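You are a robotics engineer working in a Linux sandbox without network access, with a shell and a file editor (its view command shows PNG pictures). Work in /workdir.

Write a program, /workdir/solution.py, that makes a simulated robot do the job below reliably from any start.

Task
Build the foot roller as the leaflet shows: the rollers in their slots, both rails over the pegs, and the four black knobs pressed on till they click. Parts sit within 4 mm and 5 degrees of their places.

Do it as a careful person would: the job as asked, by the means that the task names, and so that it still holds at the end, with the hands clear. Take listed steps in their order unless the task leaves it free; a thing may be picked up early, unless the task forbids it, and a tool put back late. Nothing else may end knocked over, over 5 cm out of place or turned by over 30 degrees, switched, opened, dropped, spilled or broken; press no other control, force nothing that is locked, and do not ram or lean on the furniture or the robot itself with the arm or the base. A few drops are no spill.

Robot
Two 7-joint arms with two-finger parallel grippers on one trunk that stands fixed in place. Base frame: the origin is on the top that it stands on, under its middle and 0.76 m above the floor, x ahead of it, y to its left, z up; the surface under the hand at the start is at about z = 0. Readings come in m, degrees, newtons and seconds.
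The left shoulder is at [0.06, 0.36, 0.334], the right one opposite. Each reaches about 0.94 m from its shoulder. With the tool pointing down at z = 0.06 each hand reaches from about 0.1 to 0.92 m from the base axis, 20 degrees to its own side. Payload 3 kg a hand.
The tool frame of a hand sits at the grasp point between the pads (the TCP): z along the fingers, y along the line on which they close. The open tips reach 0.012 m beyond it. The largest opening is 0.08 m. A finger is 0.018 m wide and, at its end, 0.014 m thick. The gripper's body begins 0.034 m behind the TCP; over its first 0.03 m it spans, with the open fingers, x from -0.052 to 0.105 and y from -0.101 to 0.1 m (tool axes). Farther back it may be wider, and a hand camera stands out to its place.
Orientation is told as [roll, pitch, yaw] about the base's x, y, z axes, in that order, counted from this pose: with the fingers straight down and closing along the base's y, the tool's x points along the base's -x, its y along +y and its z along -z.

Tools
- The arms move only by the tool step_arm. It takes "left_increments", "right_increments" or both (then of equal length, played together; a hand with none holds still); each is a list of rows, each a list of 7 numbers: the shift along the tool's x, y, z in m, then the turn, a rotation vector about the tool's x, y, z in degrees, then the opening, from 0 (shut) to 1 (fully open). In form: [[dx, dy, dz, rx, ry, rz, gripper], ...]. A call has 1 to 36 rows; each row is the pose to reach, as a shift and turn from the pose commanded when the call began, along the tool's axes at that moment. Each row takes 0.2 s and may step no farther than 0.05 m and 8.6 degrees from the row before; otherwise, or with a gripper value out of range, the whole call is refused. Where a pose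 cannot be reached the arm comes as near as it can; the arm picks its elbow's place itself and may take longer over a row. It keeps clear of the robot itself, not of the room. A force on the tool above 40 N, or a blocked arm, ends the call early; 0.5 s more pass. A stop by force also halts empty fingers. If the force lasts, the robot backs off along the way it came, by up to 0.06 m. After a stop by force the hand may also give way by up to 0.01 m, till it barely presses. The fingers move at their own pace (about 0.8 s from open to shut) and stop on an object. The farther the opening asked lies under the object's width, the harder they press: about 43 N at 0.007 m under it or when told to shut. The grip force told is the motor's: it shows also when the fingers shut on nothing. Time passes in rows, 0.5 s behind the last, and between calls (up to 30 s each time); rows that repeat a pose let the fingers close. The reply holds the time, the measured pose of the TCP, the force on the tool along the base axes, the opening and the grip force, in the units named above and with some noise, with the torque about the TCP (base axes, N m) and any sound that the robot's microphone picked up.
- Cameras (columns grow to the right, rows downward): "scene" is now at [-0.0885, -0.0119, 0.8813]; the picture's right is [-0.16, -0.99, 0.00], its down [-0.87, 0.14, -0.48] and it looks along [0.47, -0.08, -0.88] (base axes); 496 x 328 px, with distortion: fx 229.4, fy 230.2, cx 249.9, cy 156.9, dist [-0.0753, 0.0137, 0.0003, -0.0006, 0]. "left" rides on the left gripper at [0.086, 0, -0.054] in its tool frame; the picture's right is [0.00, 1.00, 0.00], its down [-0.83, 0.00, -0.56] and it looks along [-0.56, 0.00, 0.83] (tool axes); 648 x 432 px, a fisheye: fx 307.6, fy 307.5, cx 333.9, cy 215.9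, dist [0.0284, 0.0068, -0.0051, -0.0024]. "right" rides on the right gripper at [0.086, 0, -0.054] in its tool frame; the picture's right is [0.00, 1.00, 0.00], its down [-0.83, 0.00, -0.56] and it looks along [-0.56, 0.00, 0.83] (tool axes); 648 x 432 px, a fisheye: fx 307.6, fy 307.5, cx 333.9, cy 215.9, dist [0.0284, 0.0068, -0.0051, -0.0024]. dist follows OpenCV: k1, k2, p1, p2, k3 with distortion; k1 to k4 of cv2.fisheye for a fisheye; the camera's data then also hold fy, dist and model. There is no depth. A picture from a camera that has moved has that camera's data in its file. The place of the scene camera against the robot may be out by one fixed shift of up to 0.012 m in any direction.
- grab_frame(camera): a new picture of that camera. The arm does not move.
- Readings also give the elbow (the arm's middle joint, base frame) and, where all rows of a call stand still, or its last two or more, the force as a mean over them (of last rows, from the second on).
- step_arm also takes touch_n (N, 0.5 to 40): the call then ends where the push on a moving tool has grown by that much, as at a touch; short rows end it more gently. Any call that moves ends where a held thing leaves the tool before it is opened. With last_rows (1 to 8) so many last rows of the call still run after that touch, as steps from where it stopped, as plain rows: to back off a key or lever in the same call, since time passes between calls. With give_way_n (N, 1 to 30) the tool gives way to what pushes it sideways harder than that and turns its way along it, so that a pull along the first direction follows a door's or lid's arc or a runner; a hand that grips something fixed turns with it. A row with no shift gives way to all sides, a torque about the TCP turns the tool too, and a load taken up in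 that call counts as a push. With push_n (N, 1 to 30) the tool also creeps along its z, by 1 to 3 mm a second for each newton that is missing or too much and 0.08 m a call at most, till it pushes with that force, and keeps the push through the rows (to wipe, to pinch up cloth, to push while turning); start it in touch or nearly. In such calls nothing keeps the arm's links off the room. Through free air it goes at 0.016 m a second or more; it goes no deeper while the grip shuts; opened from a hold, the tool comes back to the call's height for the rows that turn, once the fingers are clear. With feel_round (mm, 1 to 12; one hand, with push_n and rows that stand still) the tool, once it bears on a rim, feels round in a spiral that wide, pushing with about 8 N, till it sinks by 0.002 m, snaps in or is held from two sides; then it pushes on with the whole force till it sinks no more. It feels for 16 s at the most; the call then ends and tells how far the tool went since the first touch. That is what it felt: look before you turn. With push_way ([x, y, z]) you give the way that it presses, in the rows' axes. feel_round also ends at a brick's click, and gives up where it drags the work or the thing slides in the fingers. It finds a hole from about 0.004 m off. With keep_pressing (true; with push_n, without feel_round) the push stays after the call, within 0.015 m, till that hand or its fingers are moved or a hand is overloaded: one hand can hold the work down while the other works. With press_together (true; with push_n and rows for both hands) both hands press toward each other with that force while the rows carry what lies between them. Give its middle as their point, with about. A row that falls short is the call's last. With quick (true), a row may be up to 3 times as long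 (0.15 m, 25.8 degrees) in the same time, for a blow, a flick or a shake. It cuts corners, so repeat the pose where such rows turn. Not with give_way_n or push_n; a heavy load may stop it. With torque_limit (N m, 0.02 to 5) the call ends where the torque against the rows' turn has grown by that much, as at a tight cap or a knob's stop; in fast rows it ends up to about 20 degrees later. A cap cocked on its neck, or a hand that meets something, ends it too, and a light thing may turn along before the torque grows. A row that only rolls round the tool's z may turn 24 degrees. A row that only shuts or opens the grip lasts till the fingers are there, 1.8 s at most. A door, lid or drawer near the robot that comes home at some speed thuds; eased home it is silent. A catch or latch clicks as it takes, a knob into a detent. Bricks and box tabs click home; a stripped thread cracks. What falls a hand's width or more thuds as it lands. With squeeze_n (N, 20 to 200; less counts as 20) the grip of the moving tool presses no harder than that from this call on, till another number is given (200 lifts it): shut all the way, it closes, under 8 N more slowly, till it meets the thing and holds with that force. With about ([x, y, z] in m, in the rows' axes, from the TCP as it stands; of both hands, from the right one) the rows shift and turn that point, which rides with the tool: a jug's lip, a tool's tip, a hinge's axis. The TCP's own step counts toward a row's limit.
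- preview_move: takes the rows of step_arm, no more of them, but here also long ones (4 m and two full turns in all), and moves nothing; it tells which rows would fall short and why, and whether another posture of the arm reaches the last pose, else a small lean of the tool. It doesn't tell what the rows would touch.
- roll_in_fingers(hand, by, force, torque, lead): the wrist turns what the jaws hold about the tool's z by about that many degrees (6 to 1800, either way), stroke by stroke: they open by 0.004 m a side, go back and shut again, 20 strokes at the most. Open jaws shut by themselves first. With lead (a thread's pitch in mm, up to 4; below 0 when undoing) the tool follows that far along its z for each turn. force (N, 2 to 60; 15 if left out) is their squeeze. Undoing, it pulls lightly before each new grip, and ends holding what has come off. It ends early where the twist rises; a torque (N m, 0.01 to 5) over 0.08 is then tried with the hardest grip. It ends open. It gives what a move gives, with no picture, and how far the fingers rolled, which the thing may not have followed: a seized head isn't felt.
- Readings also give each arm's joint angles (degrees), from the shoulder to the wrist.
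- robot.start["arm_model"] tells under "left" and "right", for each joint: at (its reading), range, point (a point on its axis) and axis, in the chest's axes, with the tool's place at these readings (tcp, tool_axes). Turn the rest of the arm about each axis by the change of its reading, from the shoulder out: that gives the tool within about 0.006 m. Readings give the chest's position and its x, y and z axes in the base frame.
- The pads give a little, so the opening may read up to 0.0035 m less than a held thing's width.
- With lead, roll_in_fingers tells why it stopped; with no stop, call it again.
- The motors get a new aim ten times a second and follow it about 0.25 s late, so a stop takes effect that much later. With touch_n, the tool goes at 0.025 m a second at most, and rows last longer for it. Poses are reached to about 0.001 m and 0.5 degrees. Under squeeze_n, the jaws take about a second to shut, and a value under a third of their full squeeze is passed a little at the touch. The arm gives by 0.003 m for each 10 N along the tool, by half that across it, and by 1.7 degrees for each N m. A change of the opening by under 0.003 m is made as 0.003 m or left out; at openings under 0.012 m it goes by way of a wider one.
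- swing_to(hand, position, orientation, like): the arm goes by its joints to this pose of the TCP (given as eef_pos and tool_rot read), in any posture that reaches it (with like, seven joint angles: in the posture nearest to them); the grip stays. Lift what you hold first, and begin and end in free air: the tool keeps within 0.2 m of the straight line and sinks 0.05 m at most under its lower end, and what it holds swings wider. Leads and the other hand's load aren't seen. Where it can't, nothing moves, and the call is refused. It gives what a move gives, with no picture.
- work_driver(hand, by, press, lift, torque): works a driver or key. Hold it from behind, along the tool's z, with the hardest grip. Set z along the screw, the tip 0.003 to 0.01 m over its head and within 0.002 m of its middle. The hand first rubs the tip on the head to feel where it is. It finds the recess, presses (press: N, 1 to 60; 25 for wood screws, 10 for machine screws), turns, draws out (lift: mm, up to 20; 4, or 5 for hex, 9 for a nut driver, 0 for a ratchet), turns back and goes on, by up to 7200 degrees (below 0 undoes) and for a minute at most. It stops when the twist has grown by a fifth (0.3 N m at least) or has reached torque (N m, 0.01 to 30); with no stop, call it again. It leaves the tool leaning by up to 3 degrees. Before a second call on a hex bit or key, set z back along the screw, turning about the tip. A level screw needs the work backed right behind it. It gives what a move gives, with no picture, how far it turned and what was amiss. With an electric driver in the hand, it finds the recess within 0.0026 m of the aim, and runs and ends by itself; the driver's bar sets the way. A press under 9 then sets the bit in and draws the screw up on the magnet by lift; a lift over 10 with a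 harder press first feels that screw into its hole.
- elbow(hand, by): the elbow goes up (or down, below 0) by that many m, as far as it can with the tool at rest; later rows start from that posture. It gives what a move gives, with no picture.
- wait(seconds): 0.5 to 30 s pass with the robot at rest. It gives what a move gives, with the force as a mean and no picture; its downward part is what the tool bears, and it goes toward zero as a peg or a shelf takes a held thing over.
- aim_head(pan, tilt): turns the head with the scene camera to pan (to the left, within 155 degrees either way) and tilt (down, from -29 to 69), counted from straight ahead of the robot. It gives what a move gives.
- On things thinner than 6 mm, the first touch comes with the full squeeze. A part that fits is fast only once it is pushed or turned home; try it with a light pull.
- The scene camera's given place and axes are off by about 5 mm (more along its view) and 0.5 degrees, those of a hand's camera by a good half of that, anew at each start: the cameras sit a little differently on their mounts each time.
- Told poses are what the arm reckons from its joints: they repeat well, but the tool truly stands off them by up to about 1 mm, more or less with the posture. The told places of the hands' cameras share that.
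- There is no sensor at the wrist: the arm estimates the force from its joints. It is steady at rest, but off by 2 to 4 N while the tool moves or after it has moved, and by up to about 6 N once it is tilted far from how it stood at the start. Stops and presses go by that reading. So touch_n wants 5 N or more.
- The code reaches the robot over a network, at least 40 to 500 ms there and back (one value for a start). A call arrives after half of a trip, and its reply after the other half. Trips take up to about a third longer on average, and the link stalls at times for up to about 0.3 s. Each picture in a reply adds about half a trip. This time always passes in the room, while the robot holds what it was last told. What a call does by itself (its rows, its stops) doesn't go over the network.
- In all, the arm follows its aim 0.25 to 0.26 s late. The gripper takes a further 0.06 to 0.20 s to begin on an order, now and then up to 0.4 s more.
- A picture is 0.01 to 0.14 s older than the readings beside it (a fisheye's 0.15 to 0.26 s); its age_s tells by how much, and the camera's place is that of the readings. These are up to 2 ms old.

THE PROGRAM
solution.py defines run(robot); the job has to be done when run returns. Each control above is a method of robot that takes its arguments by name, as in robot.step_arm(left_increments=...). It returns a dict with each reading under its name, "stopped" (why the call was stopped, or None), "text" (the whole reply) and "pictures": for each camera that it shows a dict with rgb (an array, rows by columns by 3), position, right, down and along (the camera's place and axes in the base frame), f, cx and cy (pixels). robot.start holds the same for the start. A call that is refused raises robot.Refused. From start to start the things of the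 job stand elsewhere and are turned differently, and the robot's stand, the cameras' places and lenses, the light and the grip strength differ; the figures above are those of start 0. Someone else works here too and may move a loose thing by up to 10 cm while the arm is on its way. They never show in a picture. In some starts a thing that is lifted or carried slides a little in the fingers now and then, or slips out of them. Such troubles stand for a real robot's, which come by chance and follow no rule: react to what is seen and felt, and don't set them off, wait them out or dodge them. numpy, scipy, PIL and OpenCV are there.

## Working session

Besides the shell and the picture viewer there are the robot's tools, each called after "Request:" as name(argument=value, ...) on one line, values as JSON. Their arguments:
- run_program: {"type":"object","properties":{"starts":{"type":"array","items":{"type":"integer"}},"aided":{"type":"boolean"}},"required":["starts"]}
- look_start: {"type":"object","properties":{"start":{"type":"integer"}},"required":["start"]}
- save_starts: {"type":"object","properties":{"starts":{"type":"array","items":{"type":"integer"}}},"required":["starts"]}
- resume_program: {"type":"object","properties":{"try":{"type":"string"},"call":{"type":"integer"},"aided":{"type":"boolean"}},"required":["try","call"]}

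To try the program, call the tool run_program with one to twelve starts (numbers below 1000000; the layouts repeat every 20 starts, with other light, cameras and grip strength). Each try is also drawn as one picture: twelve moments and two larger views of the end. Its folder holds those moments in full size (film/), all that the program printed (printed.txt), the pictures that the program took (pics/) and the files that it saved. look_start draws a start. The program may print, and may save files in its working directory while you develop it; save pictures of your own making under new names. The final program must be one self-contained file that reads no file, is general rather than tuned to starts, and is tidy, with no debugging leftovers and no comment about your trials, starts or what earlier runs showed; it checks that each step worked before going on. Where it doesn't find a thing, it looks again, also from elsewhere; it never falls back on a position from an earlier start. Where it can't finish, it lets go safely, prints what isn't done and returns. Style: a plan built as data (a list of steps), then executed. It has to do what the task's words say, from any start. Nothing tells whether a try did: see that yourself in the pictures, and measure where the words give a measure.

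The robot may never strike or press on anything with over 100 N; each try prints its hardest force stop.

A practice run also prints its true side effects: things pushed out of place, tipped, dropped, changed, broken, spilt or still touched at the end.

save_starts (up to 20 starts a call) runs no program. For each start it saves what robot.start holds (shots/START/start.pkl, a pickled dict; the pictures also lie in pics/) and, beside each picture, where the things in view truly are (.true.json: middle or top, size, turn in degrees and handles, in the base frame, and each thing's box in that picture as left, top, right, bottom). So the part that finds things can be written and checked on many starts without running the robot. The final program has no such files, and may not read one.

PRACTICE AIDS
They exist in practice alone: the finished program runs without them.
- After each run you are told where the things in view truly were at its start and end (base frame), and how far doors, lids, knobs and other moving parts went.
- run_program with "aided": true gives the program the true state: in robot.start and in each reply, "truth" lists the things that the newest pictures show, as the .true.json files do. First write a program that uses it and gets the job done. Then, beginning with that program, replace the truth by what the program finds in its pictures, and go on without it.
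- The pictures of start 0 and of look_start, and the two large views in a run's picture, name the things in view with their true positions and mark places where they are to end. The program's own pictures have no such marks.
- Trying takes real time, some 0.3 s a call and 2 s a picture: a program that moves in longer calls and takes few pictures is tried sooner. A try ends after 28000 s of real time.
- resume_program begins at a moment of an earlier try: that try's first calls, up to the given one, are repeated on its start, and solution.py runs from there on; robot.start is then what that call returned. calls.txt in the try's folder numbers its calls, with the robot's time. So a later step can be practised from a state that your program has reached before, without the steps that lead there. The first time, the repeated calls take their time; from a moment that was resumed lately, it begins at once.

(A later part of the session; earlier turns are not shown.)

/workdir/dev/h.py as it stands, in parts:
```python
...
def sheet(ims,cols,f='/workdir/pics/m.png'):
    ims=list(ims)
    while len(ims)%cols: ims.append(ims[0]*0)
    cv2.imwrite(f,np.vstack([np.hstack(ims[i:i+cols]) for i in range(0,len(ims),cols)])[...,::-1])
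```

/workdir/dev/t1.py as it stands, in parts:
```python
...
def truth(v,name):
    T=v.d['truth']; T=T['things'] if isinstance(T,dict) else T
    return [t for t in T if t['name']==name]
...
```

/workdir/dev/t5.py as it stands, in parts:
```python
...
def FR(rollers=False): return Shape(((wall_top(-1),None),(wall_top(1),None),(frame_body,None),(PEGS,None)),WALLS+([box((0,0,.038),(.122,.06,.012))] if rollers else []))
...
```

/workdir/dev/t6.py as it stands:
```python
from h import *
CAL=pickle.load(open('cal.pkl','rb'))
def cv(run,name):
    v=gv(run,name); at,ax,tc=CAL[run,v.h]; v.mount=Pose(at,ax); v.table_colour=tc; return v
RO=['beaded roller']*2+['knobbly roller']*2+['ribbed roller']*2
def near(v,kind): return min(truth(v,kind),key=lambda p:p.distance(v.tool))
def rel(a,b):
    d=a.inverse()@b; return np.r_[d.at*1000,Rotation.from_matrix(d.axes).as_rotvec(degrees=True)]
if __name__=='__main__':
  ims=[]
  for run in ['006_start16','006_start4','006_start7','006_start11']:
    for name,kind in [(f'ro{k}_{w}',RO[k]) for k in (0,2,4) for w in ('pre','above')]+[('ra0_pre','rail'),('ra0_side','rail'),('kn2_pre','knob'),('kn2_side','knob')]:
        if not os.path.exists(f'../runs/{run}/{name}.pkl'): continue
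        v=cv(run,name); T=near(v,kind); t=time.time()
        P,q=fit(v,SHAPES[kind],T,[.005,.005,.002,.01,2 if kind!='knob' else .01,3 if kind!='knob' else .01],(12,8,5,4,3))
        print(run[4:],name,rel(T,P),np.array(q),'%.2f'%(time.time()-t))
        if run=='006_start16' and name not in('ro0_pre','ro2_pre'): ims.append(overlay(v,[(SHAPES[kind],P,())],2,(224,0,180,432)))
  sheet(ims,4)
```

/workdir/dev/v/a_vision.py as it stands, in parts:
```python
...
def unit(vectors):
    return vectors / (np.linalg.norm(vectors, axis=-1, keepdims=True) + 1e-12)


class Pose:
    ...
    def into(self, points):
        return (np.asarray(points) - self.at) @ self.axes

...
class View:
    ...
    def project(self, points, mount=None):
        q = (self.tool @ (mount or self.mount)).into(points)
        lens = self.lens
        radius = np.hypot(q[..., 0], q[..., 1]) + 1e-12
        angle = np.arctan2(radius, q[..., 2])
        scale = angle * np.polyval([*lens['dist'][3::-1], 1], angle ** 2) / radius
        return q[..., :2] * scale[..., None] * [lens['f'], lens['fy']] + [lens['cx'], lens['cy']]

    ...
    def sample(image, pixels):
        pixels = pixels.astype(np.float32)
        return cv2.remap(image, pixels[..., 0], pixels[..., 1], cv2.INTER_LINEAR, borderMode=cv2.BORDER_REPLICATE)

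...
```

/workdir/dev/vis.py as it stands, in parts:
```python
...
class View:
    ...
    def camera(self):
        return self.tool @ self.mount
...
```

View /workdir/pics/m.png

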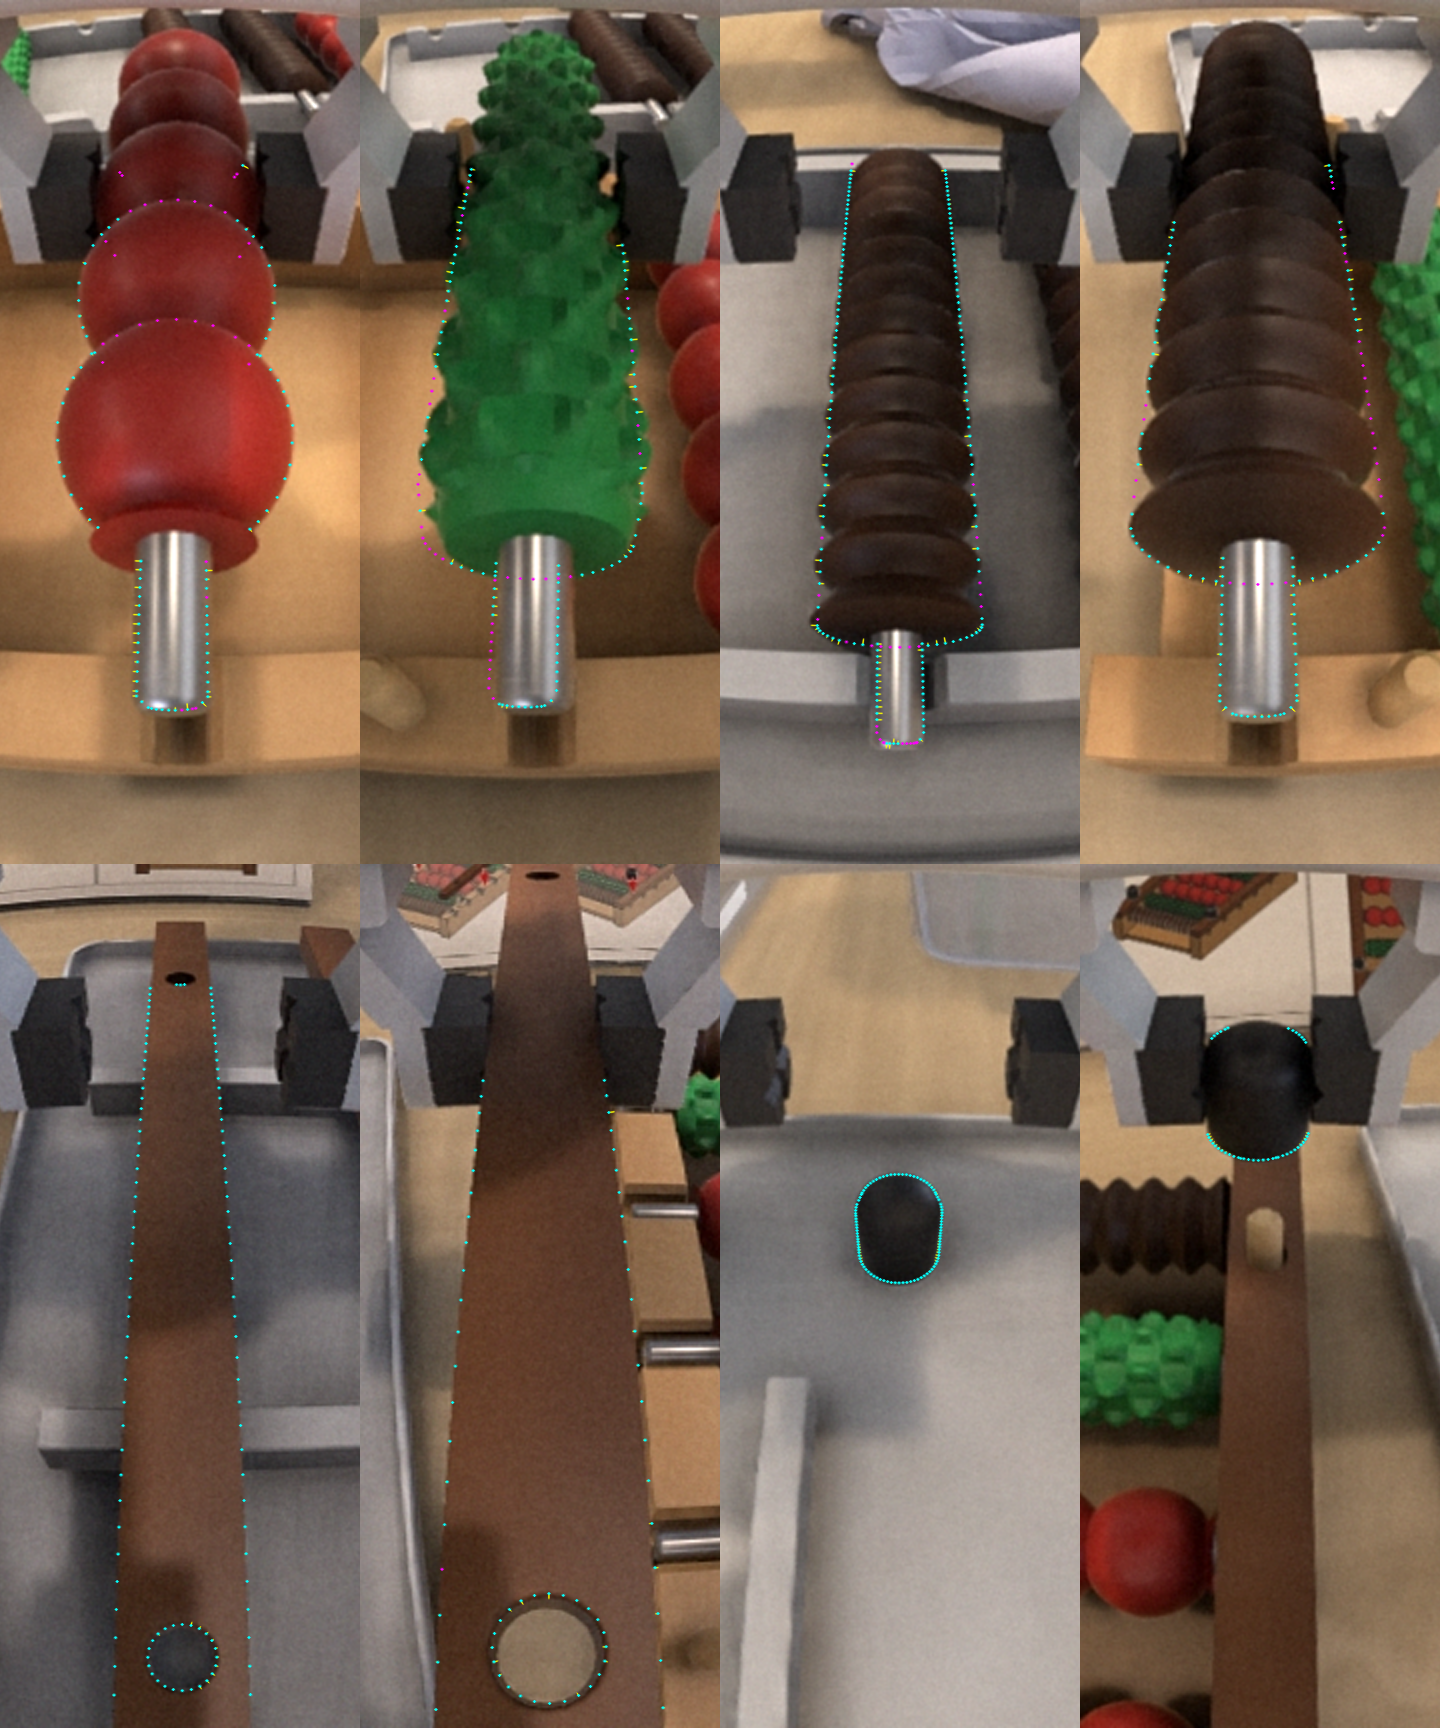

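```bash
cd /workdir/dev && cat > t7.py <<'E'
from t6 import *
from t5 import FR
def rect(v,centre,axis,hs,hr,res=.0001,g=1.8):
    eye=v.camera.at if hasattr(v,'camera') else (v.tool@v.mount).at
    d=eye-centre; d-=axis*(d@axis); side=unit(np.cross(axis,d))
    s,r=np.meshgrid(np.arange(-hs,hs,res),np.arange(-hr,hr,res))
    im=v.sample(v.lens['rgb'].astype(np.float32),v.project(centre+s[...,None]*axis+r[...,None]*side))
    im=np.clip(im*g,0,255).astype(np.uint8)
    for k in range(0,im.shape[1],20):
        for j in range(0,im.shape[0],20): cv2.circle(im,(k,j),2 if (k-round(hs/res))%100==0 and (j-round(hr/res))%100==0 else 1,(0,255,255),-1)
    return im
ims=[]
v=cv('006_start16','ra0_side'); F,q=fit(v,FR(True),truth(v,'frame')[0],[.003,.003,.002,.5,.5,2],(8,5,3,2),[box((0,0,.005),(.138,.009,.005))]); print(q)
for u in (-.022,-.066): ims.append(rect(v,F.out([u,0,.038]),F.axes[:,1],.086,.02))
v=cv('004_start0','kn0_side'); F,q=fit(v,FR(True),truth(v,'frame')[0],[.003,.003,.002,.5,.5,2],(8,5,3,2)); print(q, F.into(v.tool.at), v.tool.heading)
v=cv('006_start16','calL2'); F,q=fit(v,FR(True),truth(v,'frame')[0],[.003,.003,.002,.5,.5,2],(8,5,3,2)); print(q)
for u in (-.11,-.066): ims.append(rect(v,F.out([u,0,.038]),F.axes[:,1],.086,.02,g=2.2))
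sheet(ims,1)
E
OMP_NUM_THREADS=1 python3 t7.py
```

```text
[np.float64(0.9491525423728814), np.float64(0.875), np.float64(0.7627118644067796)]
[np.float64(0.381294964028777), np.float64(0.9), np.float64(0.6290322580645161)] [-0.08  0.07  0.11] -93.99965093450403
[np.float64(0.9140625), np.float64(0.9765625), np.float64(0.90625)]
```

View /workdir/pics/m.png

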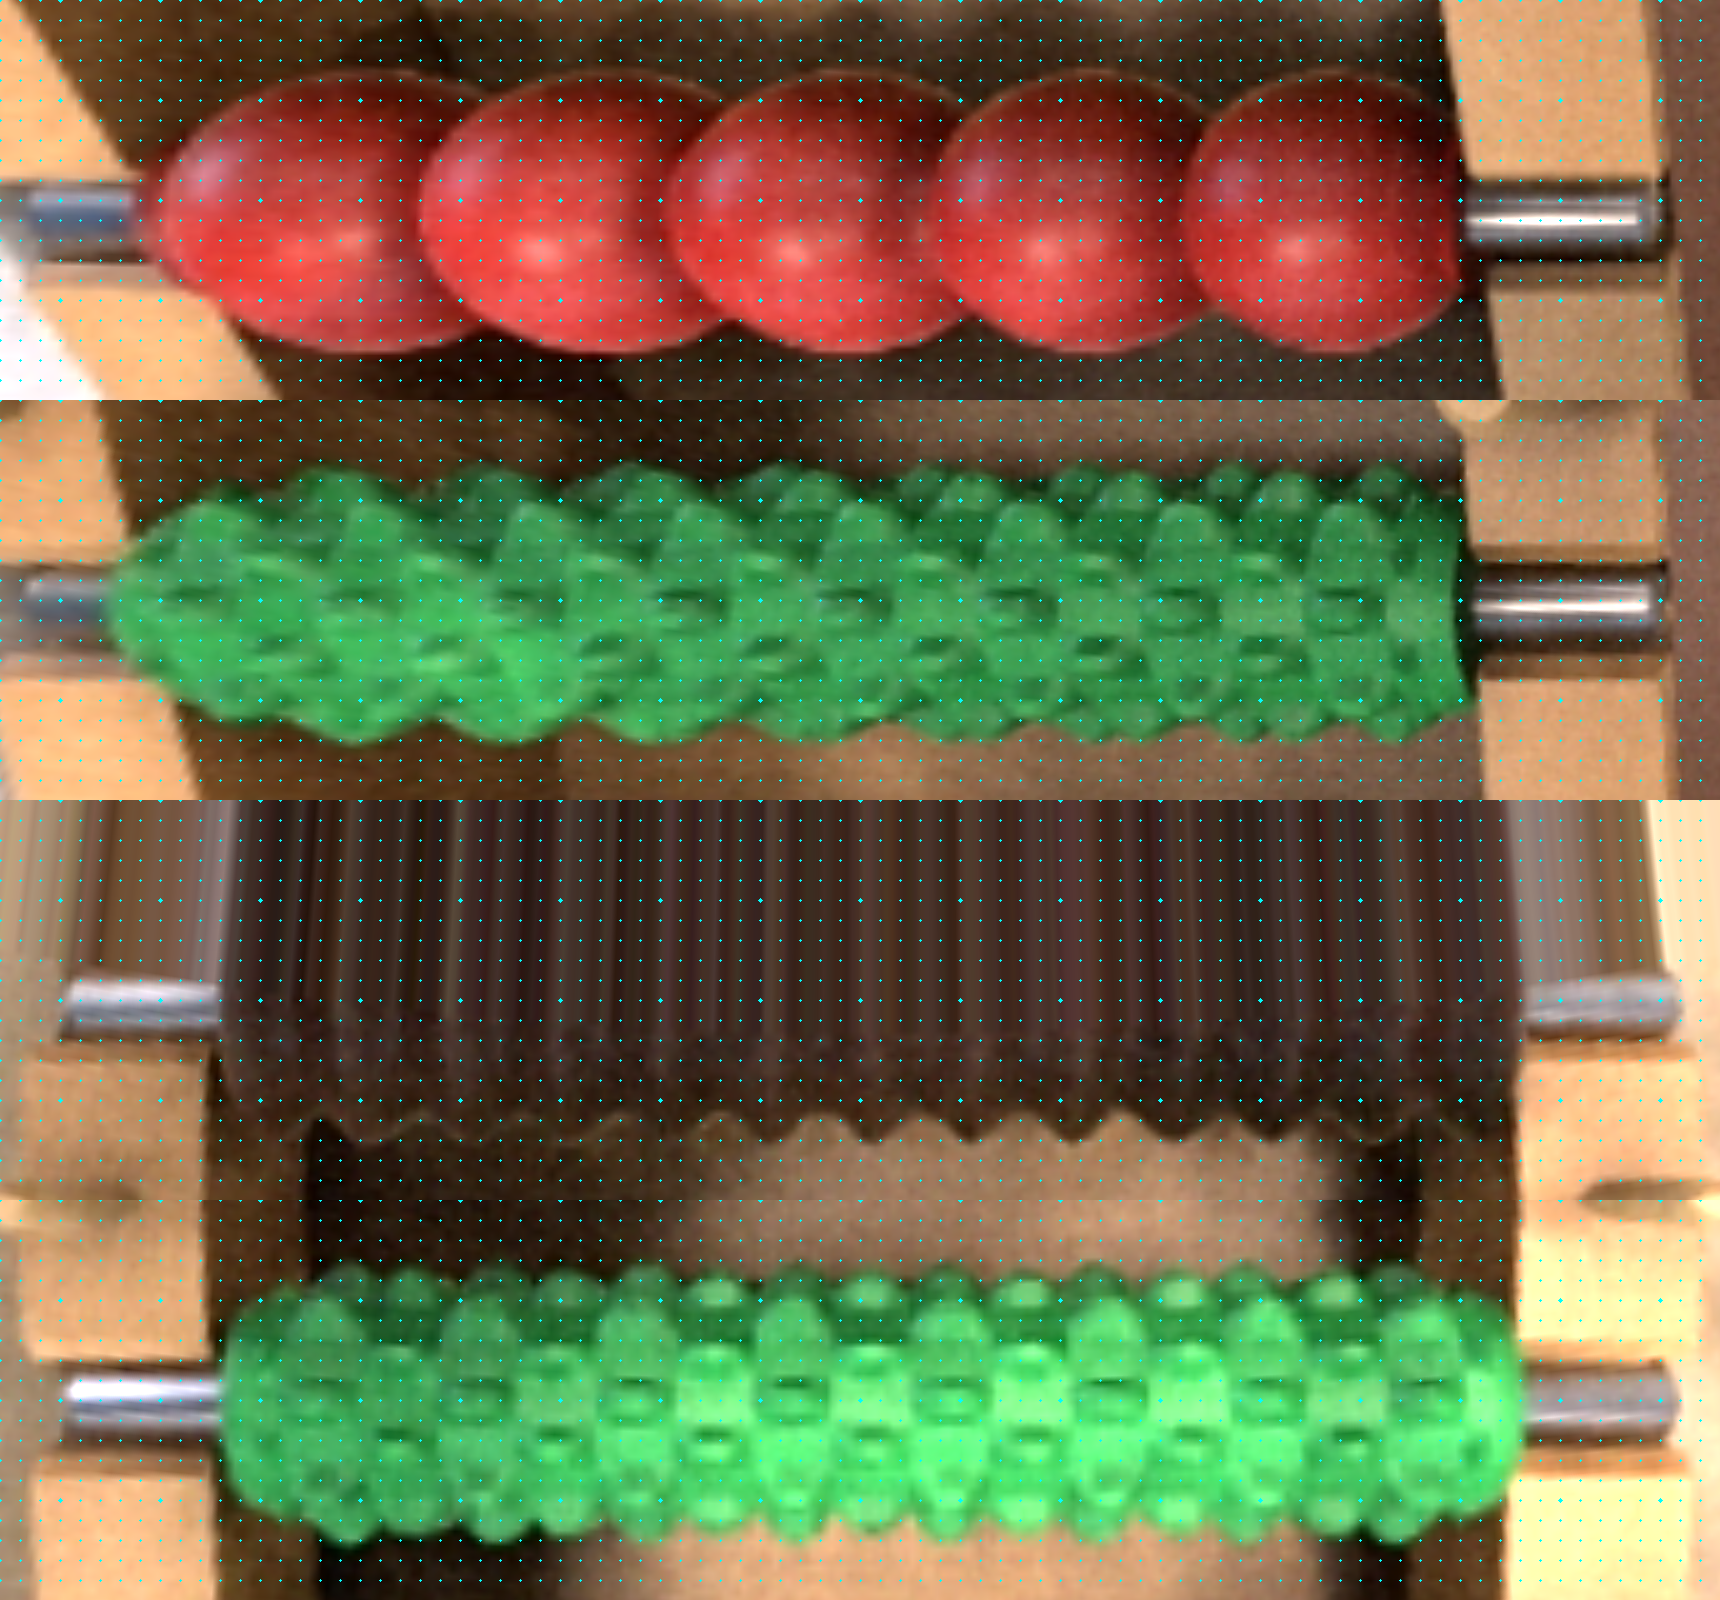

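```bash
cd /workdir; ls; ls dev dev/v; cat dev/v/a_vision.py
```

```text
dev
pics
runs
shots
solution.py
start0
dev:
aided2.py
base.py
cal.pkl
cam.py
h.py
kin.py
lay.py
mont.py
mp.py
t1.py
t2.py
t3.py
t4.py
t5.py
t6.py
t7.py
v
vis.py

dev/v:
a_vision.py
"""Builds the foot roller: six rollers into their slots, two rails over the pegs, four knobs pressed on.

Parts are found in the hand cameras' pictures, first by colour and then by fitting their outlines.
Lengths are in m and angles in degrees. A part's x runs along it and its z points up when it is fitted.
"""
from dataclasses import dataclass
from functools import cached_property
from itertools import product

import cv2
import numpy as np
from scipy.spatial.transform import Rotation

MM = 0.001
SIGNS = (-1, 1)

# The frame, with x along it and z = 0 on the table.
HALF_LENGTH, WALL_INSIDE, WALL_OUTSIDE, WALL_TOP = 0.138, 0.063, 0.081, 0.044
SLOT_PITCH, AXLE_HEIGHT = 0.044, 0.038
PEG_X, PEG_Y, PEG_TOP = 0.088, 0.072, 0.067
RAIL_HEIGHT, KNOB_HEIGHT = 0.049, 0.0645

# Materials: mean and spread of (log red/blue, log magenta/green, log brightness) against the table's.
MATERIALS = {
    'table': ((0.01, 0.0, -0.1), (0.04, 0.02, 0.4)),
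    'grey': ((-0.175, 0.055, 0.0), (0.05, 0.025, 0.35)),
    'wood': ((0.115, -0.005, -0.05), (0.04, 0.02, 0.35)),
    'shaded wood': ((0.25, -0.02, -0.65), (0.09, 0.03, 0.45)),
    'red wood': ((0.125, 0.09, -0.5), (0.065, 0.03, 0.4)),
    'dark wood': ((0.0, 0.105, -1.15), (0.07, 0.035, 0.4)),
    'black': ((-0.185, 0.065, -1.35), (0.055, 0.04, 0.4)),
    'red': ((0.33, 0.48, -0.55), (0.14, 0.13, 0.5)),
    'green': ((-0.3, -0.68, -0.6), (0.15, 0.2, 0.5)),
}


# ---------------------------------------------------------------- geometry

def turn(x=0.0, y=0.0, z=0.0):
    """The rotation with this rotation vector."""
    return Rotation.from_rotvec([x, y, z], degrees=True).as_matrix()


def wrap(angle, period=360):
    return (angle + period / 2) % period - period / 2


def unit(vectors):
    return vectors / (np.linalg.norm(vectors, axis=-1, keepdims=True) + 1e-12)


class Pose:
    """A rigid placement: its origin `at` and its `axes` as columns."""

    def __init__(self, at=(0, 0, 0), axes=np.eye(3)):
        self.at, self.axes = np.array(at, float), np.array(axes, float)

    def __matmul__(self, other):
        return Pose(self.out(other.at), self.axes @ other.axes)

    def inverse(self):
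        return Pose(-self.at @ self.axes, self.axes.T)

    def out(self, points):
        return np.asarray(points) @ self.axes.T + self.at

    def into(self, points):
        return (np.asarray(points) - self.at) @ self.axes

    def nudged(self, change):
        """Shifted (m) and turned (degrees) along its own axes."""
        return self @ Pose(change[:3], turn(*change[3:]))

    def shifted(self, x=0.0, y=0.0, z=0.0):
        return Pose(self.at + [x, y, z], self.axes)

    def at_height(self, z):
        return self.shifted(z=z - self.at[2])

    def distance(self, other):
        return np.linalg.norm(self.at - other.at)

    def angle(self, other):
        return np.degrees(Rotation.from_matrix(self.axes.T @ other.axes).magnitude())

    @property
    def heading(self):
        return np.degrees(np.arctan2(-self.axes[0, 1], self.axes[1, 1]))


def level(x, y, z, heading):
    return Pose([x, y, z], turn(z=heading))


def box(centre, half):
    return np.array([np.subtract(centre, half), np.add(centre, half)])


def hidden(points, eye, boxes):
    """Which points have one of the boxes between them and the eye."""
    boxes = np.reshape(boxes, (-1, 2, 3))
    start = points[..., None, :]
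    way = eye - start + 1e-12
    a, b = (boxes[:, 0] - start) / way, (boxes[:, 1] - start) / way
    enter, leave = np.minimum(a, b).max(-1), np.maximum(a, b).min(-1)
    return ((enter < leave) & (leave > 0) & (enter < 1)).any(-1)


# ---------------------------------------------------------------- outlines
# An outline is a function of the eye's place that gives rows of (point, tangent, outward direction).

def along(start, end, outward=(0, 0, 1), spacing=3 * MM):
    start, way = np.array(start, float), np.subtract(end, start)
    count = max(1, round(np.linalg.norm(way) / spacing))
    return [(start + way * (k + 0.5) / count, unit(way), outward) for k in range(count)]


def revolved(profile, axis, centre=(0, 0, 0), spacing=2 * MM):
    """The outline of a turned body with these (place along the axis, radius) points."""
    profile, axis = np.array(profile, float) * MM, np.array(axis, float)
    normals = unit(np.diff(profile, axis=0))[:, ::-1] * [-1, 1]

    def outline(eye):
        eye_along = (eye - centre) @ axis
        front = eye - centre - eye_along * axis
        eye_off, front = np.linalg.norm(front) + 1e-9, unit(front)
        side, rows = np.cross(axis, front), []
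        for a, b, (n_along, n_out) in zip(profile, profile[1:], normals):
            cosine = (a[1] + n_along * (a[0] - eye_along) / (n_out + 1e-9)) / eye_off
            for sign in SIGNS if abs(cosine) < 1 else ():
                out = cosine * front + sign * np.sqrt(1 - cosine ** 2) * side
                rows += along(centre + a[0] * axis + a[1] * out, centre + b[0] * axis + b[1] * out, out, spacing)
        for (place, radius), n0, n1 in zip(profile[1:], normals, normals[1:]):
            if n0[0] * n1[1] > n0[1] * n1[0]:
                continue
            for angle in np.linspace(0, 2 * np.pi, int(2 * np.pi * radius / spacing) + 8, endpoint=False):
                to_eye = [eye_along - place, eye_off * np.cos(angle) - radius]
                if (n0 @ to_eye) * (n1 @ to_eye) < 0:
                    out = np.cos(angle) * front + np.sin(angle) * side
                    rows.append((centre + place * axis + radius * out, np.cross(axis, out),
                                 (n0 + n1) @ [axis, out]))
        return rows
    return outline


def block(half, centre=(0, 0, 0)):
    """The outline of a square block."""
    def outline(eye):
        rows = []
        for k, s, t in product(range(3), SIGNS, SIGNS):
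            way, a, b = np.roll(np.eye(3), -k, 0) * [[1], [s], [t]]
            middle = centre + (a + b) * half
            if ((eye - middle) @ a) * ((eye - middle) @ b) < 0:
                rows += along(middle - way * half * 0.95, middle + way * half * 0.95, a + b, 4 * MM)
        return rows
    return outline


def rail_holes(eye):
    rows = []
    for end, angle in product(SIGNS, np.linspace(0, 2 * np.pi, 24, endpoint=False)):
        out = np.array([np.cos(angle), np.sin(angle), 0])
        rows.append(([end * PEG_X, 0, 5 * MM] + HOLE_RADIUS * out, np.cross([0, 0, 1], out), -out))
    return rows


def wall_top(side):
    """The edges round the top of one wall, between the slots."""
    slots = (np.arange(6) - 2.5) * SLOT_PITCH

    def outline(eye):
        rows = []
        for a, b in zip([-HALF_LENGTH, *(slots + 6 * MM)], [*(slots - 6 * MM), HALF_LENGTH]):
            for y in (WALL_INSIDE, WALL_OUTSIDE):
                rows += along([a + 2 * MM, side * y, WALL_TOP], [b - 2 * MM, side * y, WALL_TOP], spacing=4 * MM)
        for end in SIGNS:
            edges = [(end * HALF_LENGTH, WALL_TOP)]
            for x in slots:
                chamfer_hidden = end * (eye[0] - x) > 0.7 * (eye[2] - WALL_TOP)
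                edges.append((x + end * 6 * MM, WALL_TOP) if chamfer_hidden else (x + end * 4.5 * MM, 0.0425))
            for x, z in edges:
                rows += along([x, side * 0.065, z], [x, side * 0.078, z])
        return rows
    return outline


def frame_body(eye):
    """The upright corners of the walls and the ends of the floor."""
    rows = []
    for end in SIGNS:
        rows += along([end * 0.132, -0.06, 0.0105], [end * 0.132, 0.06, 0.0105], spacing=6 * MM)
        for side, (y, facing) in product(SIGNS, ((WALL_INSIDE, -1), (WALL_OUTSIDE, 1))):
            if (end * eye[0] > HALF_LENGTH) != (facing * (side * eye[1] - y) > 0):
                rows += along([end * HALF_LENGTH, side * y, 0.013], [end * HALF_LENGTH, side * y, 0.04])
    return rows


def finger_pads(opening):
    """The outer and lower edges of the pads, in the tool's axes."""
    def outline(eye):
        rows = []
        for side in SIGNS:
            outer = side * (opening / 2 + 9.3 * MM)
            rows += along([9 * MM, outer, -5 * MM], [9 * MM, outer, 7 * MM], (0, side, 0), MM / 2)
            rows += along([9 * MM, outer - side * MM, 8.9 * MM], [9 * MM, outer - side * 8 * MM, 8.9 * MM],
                          spacing=MM / 3)
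        return rows
    return outline


def joined(*outlines):
    return lambda eye: [row for outline in outlines for row in outline(eye)]


@dataclass(frozen=True)
class Shape:
    """What a thing looks like: `pieces` are (outline, material or None); `solids` hide what is behind them."""
    pieces: tuple
    solids: tuple = ()


X_AXIS, Z_AXIS = (1, 0, 0), (0, 0, 1)
HOLE_RADIUS = 4.6 * MM
AXLES = joined(revolved([(-79, 0), (-79, 2.5), (-78, 3.5), (-63, 3.5)], X_AXIS, spacing=MM),
               revolved([(63, 3.5), (78, 3.5), (79, 2.5), (79, 0)], X_AXIS, spacing=MM))
BEADS = joined(*[revolved([(-14.1 * np.cos(a), 14.1 * np.sin(a)) for a in np.radians(np.arange(30, 151, 15))],
                          X_AXIS, (k * 0.0238, 0, 0), 3 * MM) for k in range(-2, 3)])
ROLLER_CORE = (box((0, 0, 0), (0.059, 8 * MM, 8 * MM)),)
KNOB_PROFILE = [(-10, 0), (-10, 8.5), (-9, 9.5), (5, 9.5), (8, 8.4), (9.7, 6.2), (10.3, 3), (10.3, 0)]
SHAPES = {
    'beaded roller': Shape(((BEADS, 'red'), (AXLES, 'grey')), ROLLER_CORE),
    'knobbly roller': Shape(((revolved([(-61, 0), (-61, 12), (-55, 13.2), (55, 13.2), (61, 12), (61, 0)], X_AXIS),
                              'green'), (AXLES, 'grey')), ROLLER_CORE),
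    'ribbed roller': Shape(((revolved([(-61, 0), (-61, 13), (61, 13), (61, 0)], X_AXIS), 'dark wood'),
                            (AXLES, 'grey')), ROLLER_CORE),
    'rail': Shape(((block(np.array([HALF_LENGTH, 9 * MM, 5 * MM])), 'red wood'), (rail_holes, 'red wood'))),
    'knob': Shape(((revolved(KNOB_PROFILE, Z_AXIS, spacing=MM), 'black'),)),
}


# ---------------------------------------------------------------- pictures

def colour_features(rgb):
    red, green, blue = np.moveaxis(np.log(rgb + 4), -1, 0)
    return np.stack([(red - blue) / 2, (red + blue) / 2 - green, np.log(rgb.mean(-1) + 4)], -1)


class View:
    """A hand camera's picture, with the tool's pose, the camera's mount on it and what the fingers hide."""

    def __init__(self, picture, tool, mount, opening, table_colour=None):
        self.lens, self.tool, self.mount, self.opening = picture, tool, mount, opening
        self.image = cv2.GaussianBlur(picture['rgb'].astype(np.float32), (0, 0), 0.6)
        self.hand = [box((-0.01, 0, -0.11), (0.055, 0.11, 0.079))]
        for side in SIGNS:
            self.hand += [box((0, side * (opening / 2 + 7 * MM), -0.015), (0.01, 8 * MM, 0.025)),
                          box((0, side * (opening / 2 + 0.02), -0.023), (0.012, 0.012, 0.017))]
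        self.table_colour = self.measure_table() if table_colour is None else table_colour

    def project(self, points, mount=None):
        q = (self.tool @ (mount or self.mount)).into(points)
        lens = self.lens
        radius = np.hypot(q[..., 0], q[..., 1]) + 1e-12
        angle = np.arctan2(radius, q[..., 2])
        scale = angle * np.polyval([*lens['dist'][3::-1], 1], angle ** 2) / radius
        return q[..., :2] * scale[..., None] * [lens['f'], lens['fy']] + [lens['cx'], lens['cy']]

    def in_picture(self, pixels):
        size = np.array(self.image.shape[1::-1])
        in_circle = np.linalg.norm(pixels - [self.lens['cx'], self.lens['cy']], axis=-1) < 1.05 * self.lens['f']
        return in_circle & ((pixels > 3) & (pixels < size - 4)).all(-1)

    def sees(self, points, load=()):
        """Which points are in the picture and hidden neither by the hand nor by the boxes of its load."""
        covered = hidden(self.tool.into(points), self.mount.at, [*self.hand, *load])
        return self.in_picture(self.project(points)) & ~covered

    @staticmethod
    def sample(image, pixels):
        pixels = pixels.astype(np.float32)
        return cv2.remap(image, pixels[..., 0], pixels[..., 1], cv2.INTER_LINEAR, borderMode=cv2.BORDER_REPLICATE)

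    def measure_table(self):
        """The commonest tan colour on the table top; it sets the white balance and the brightness."""
        points = top_grid(0.0, 5 * MM)
        features = colour_features(self.sample(self.image, self.project(points)))[self.sees(points)]
        middle = np.array([0.19, -0.055, 0.0])
        for radius in (0.1, 0.07, 0.05, 0.035, 0.03, 0.03, 0.03):
            apart = np.linalg.norm((features - middle)[:, :2], axis=1)
            middle = np.median(features[apart <= max(radius, np.percentile(apart, 5))], 0)
        return middle

    @cached_property
    def shares(self):
        """For each material, how likely each pixel shows it."""
        features = colour_features(cv2.GaussianBlur(self.image, (0, 0), 0.6)) - self.table_colour
        likely = {name: (1 + (((features - mean) / spread) ** 2).sum(-1) / 6) ** -4.5
                  for name, (mean, spread) in MATERIALS.items()}
        total = sum(likely.values()) + 0.003
        return {name: (value / total).astype(np.float32) for name, value in likely.items()}

    def edges(self, pixels, normals, reach, material):
        """How far along its normal each pixel's edge lies, and how clear that edge is (0 to 1)."""
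        steps = np.arange(-reach - 3, reach + 3.1, 0.5)
        lines = pixels[:, None] + steps[:, None] * normals[:, None]
        lines = [lines + s * normals[:, None, ::-1] * [1, -1] for s in (-1.5, -0.5, 0.5, 1.5)]
        colours = np.mean([self.sample(self.image, line) for line in lines], 0)
        before, after = colours[:, 3:-7], colours[:, 7:-3]
        contrast = np.linalg.norm(after - before, axis=-1) / ((after + before).mean(-1) + 30)
        worth = np.minimum(contrast, 0.12 + 0.2 * contrast)
        if material:
            share = np.mean([self.sample(self.shares[material], line) for line in lines], 0)
            worth = worth * np.clip(0.1 + 2 * (share[:, :-10] - share[:, 10:]), 0, 1)
        left, middle, right = contrast[:, :-2], contrast[:, 1:-1], contrast[:, 2:]
        worth = worth[:, 1:-1] * ((middle >= left) & (middle > right))
        offsets = steps[6:-6] + np.clip(0.25 * (right - left) / (2 * middle - left - right + 1e-9), -0.25, 0.25)
        best = np.arange(len(pixels)), np.argmax(worth * np.exp(-0.5 * (offsets / reach) ** 2), 1)
        return offsets[best], np.clip((worth[best] - 0.015) / 0.06, 0, 1)


def top_grid(height, cell):
    """Points over the part of the table that the arms work on."""
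    x, y = np.meshgrid(np.arange(0.08, 0.7, cell), np.arange(-0.55, 0.42, cell))
    return np.stack([x, y, np.full_like(x, height)], -1)


# ---------------------------------------------------------------- fitting

def trace(view, shape, pose, mount, load):
    """The visible outline: for each piece its points, their pixels, their outward normals and its material."""
    eye, traced = pose.into((view.tool @ mount).at), []
    for outline, material in shape.pieces:
        points, tangents, outward = np.moveaxis(np.array(outline(eye), float).reshape(-1, 3, 3), 1, 0)
        tangents = tangents * np.sign((np.cross(tangents, points - eye) * outward).sum(-1, keepdims=True) + 1e-15)
        pixels = view.project(pose.out(points), mount)
        ahead = view.project(pose.out(points + tangents * MM), mount) - pixels
        keep = ~hidden(points, eye, shape.solids) & (np.linalg.norm(ahead, axis=-1) > 0.15)
        keep &= view.in_picture(pixels) if load is None else view.sees(pose.out(points), load)
        traced.append((points[keep], pixels[keep], unit(ahead[keep, ::-1] * [1, -1]), material))
    return traced


def adjust(scene, leeway, reaches):
    """Finds the unknowns for which the outlines of `scene(unknowns)` lie on the edges in the pictures.

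    A scene is a list of (view, shape, pose, mount, load); `leeway` is how far each unknown may stray.
    Also gives, for each piece in view, the share of its outline that lies on an edge.
    """
    leeway = np.array(leeway, float)
    x = np.zeros(len(leeway))
    for reach in reaches:
        probes = [scene((x + 0.01 * row) * leeway) for row in np.eye(len(x))]
        found = []
        for k, (view, shape, pose, mount, load) in enumerate(scene(x * leeway)):
            for points, pixels, normals, material in trace(view, shape, pose, mount, load):
                if len(points) >= 6:
                    moved = [view.project(probe[k][2].out(points), probe[k][3]) - pixels for probe in probes]
                    found.append(((np.array(moved) * normals).sum(-1).T / 0.01,
                                  *view.edges(pixels, normals, reach, material)))
        if not found:
            return x * leeway, [0.0]
        slopes, offsets, clear = (np.concatenate(column) for column in zip(*found))
        step = np.zeros(len(x))
        for scale in (reach, reach / 2, reach / 3, reach / 3):
            weighted = slopes.T * clear / (1 + ((offsets - slopes @ step) / scale) ** 2) / reach
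            step = np.linalg.solve(weighted @ slopes + np.eye(len(x)), weighted @ offsets - x)
        x += step
    return x * leeway, [np.mean((clear > 0.2) & (abs(offsets - slopes @ step) < 0.6 * reach))
                        for slopes, offsets, clear in found]


def fit(view, shape, guess, leeway, reaches, load=()):
    """The pose near `guess` that matches the picture, and the matched share of each piece."""
    change, matched = adjust(lambda x: [(view, shape, guess.nudged(x), view.mount, load)], leeway, reaches)
    return guess.nudged(change), matched
```

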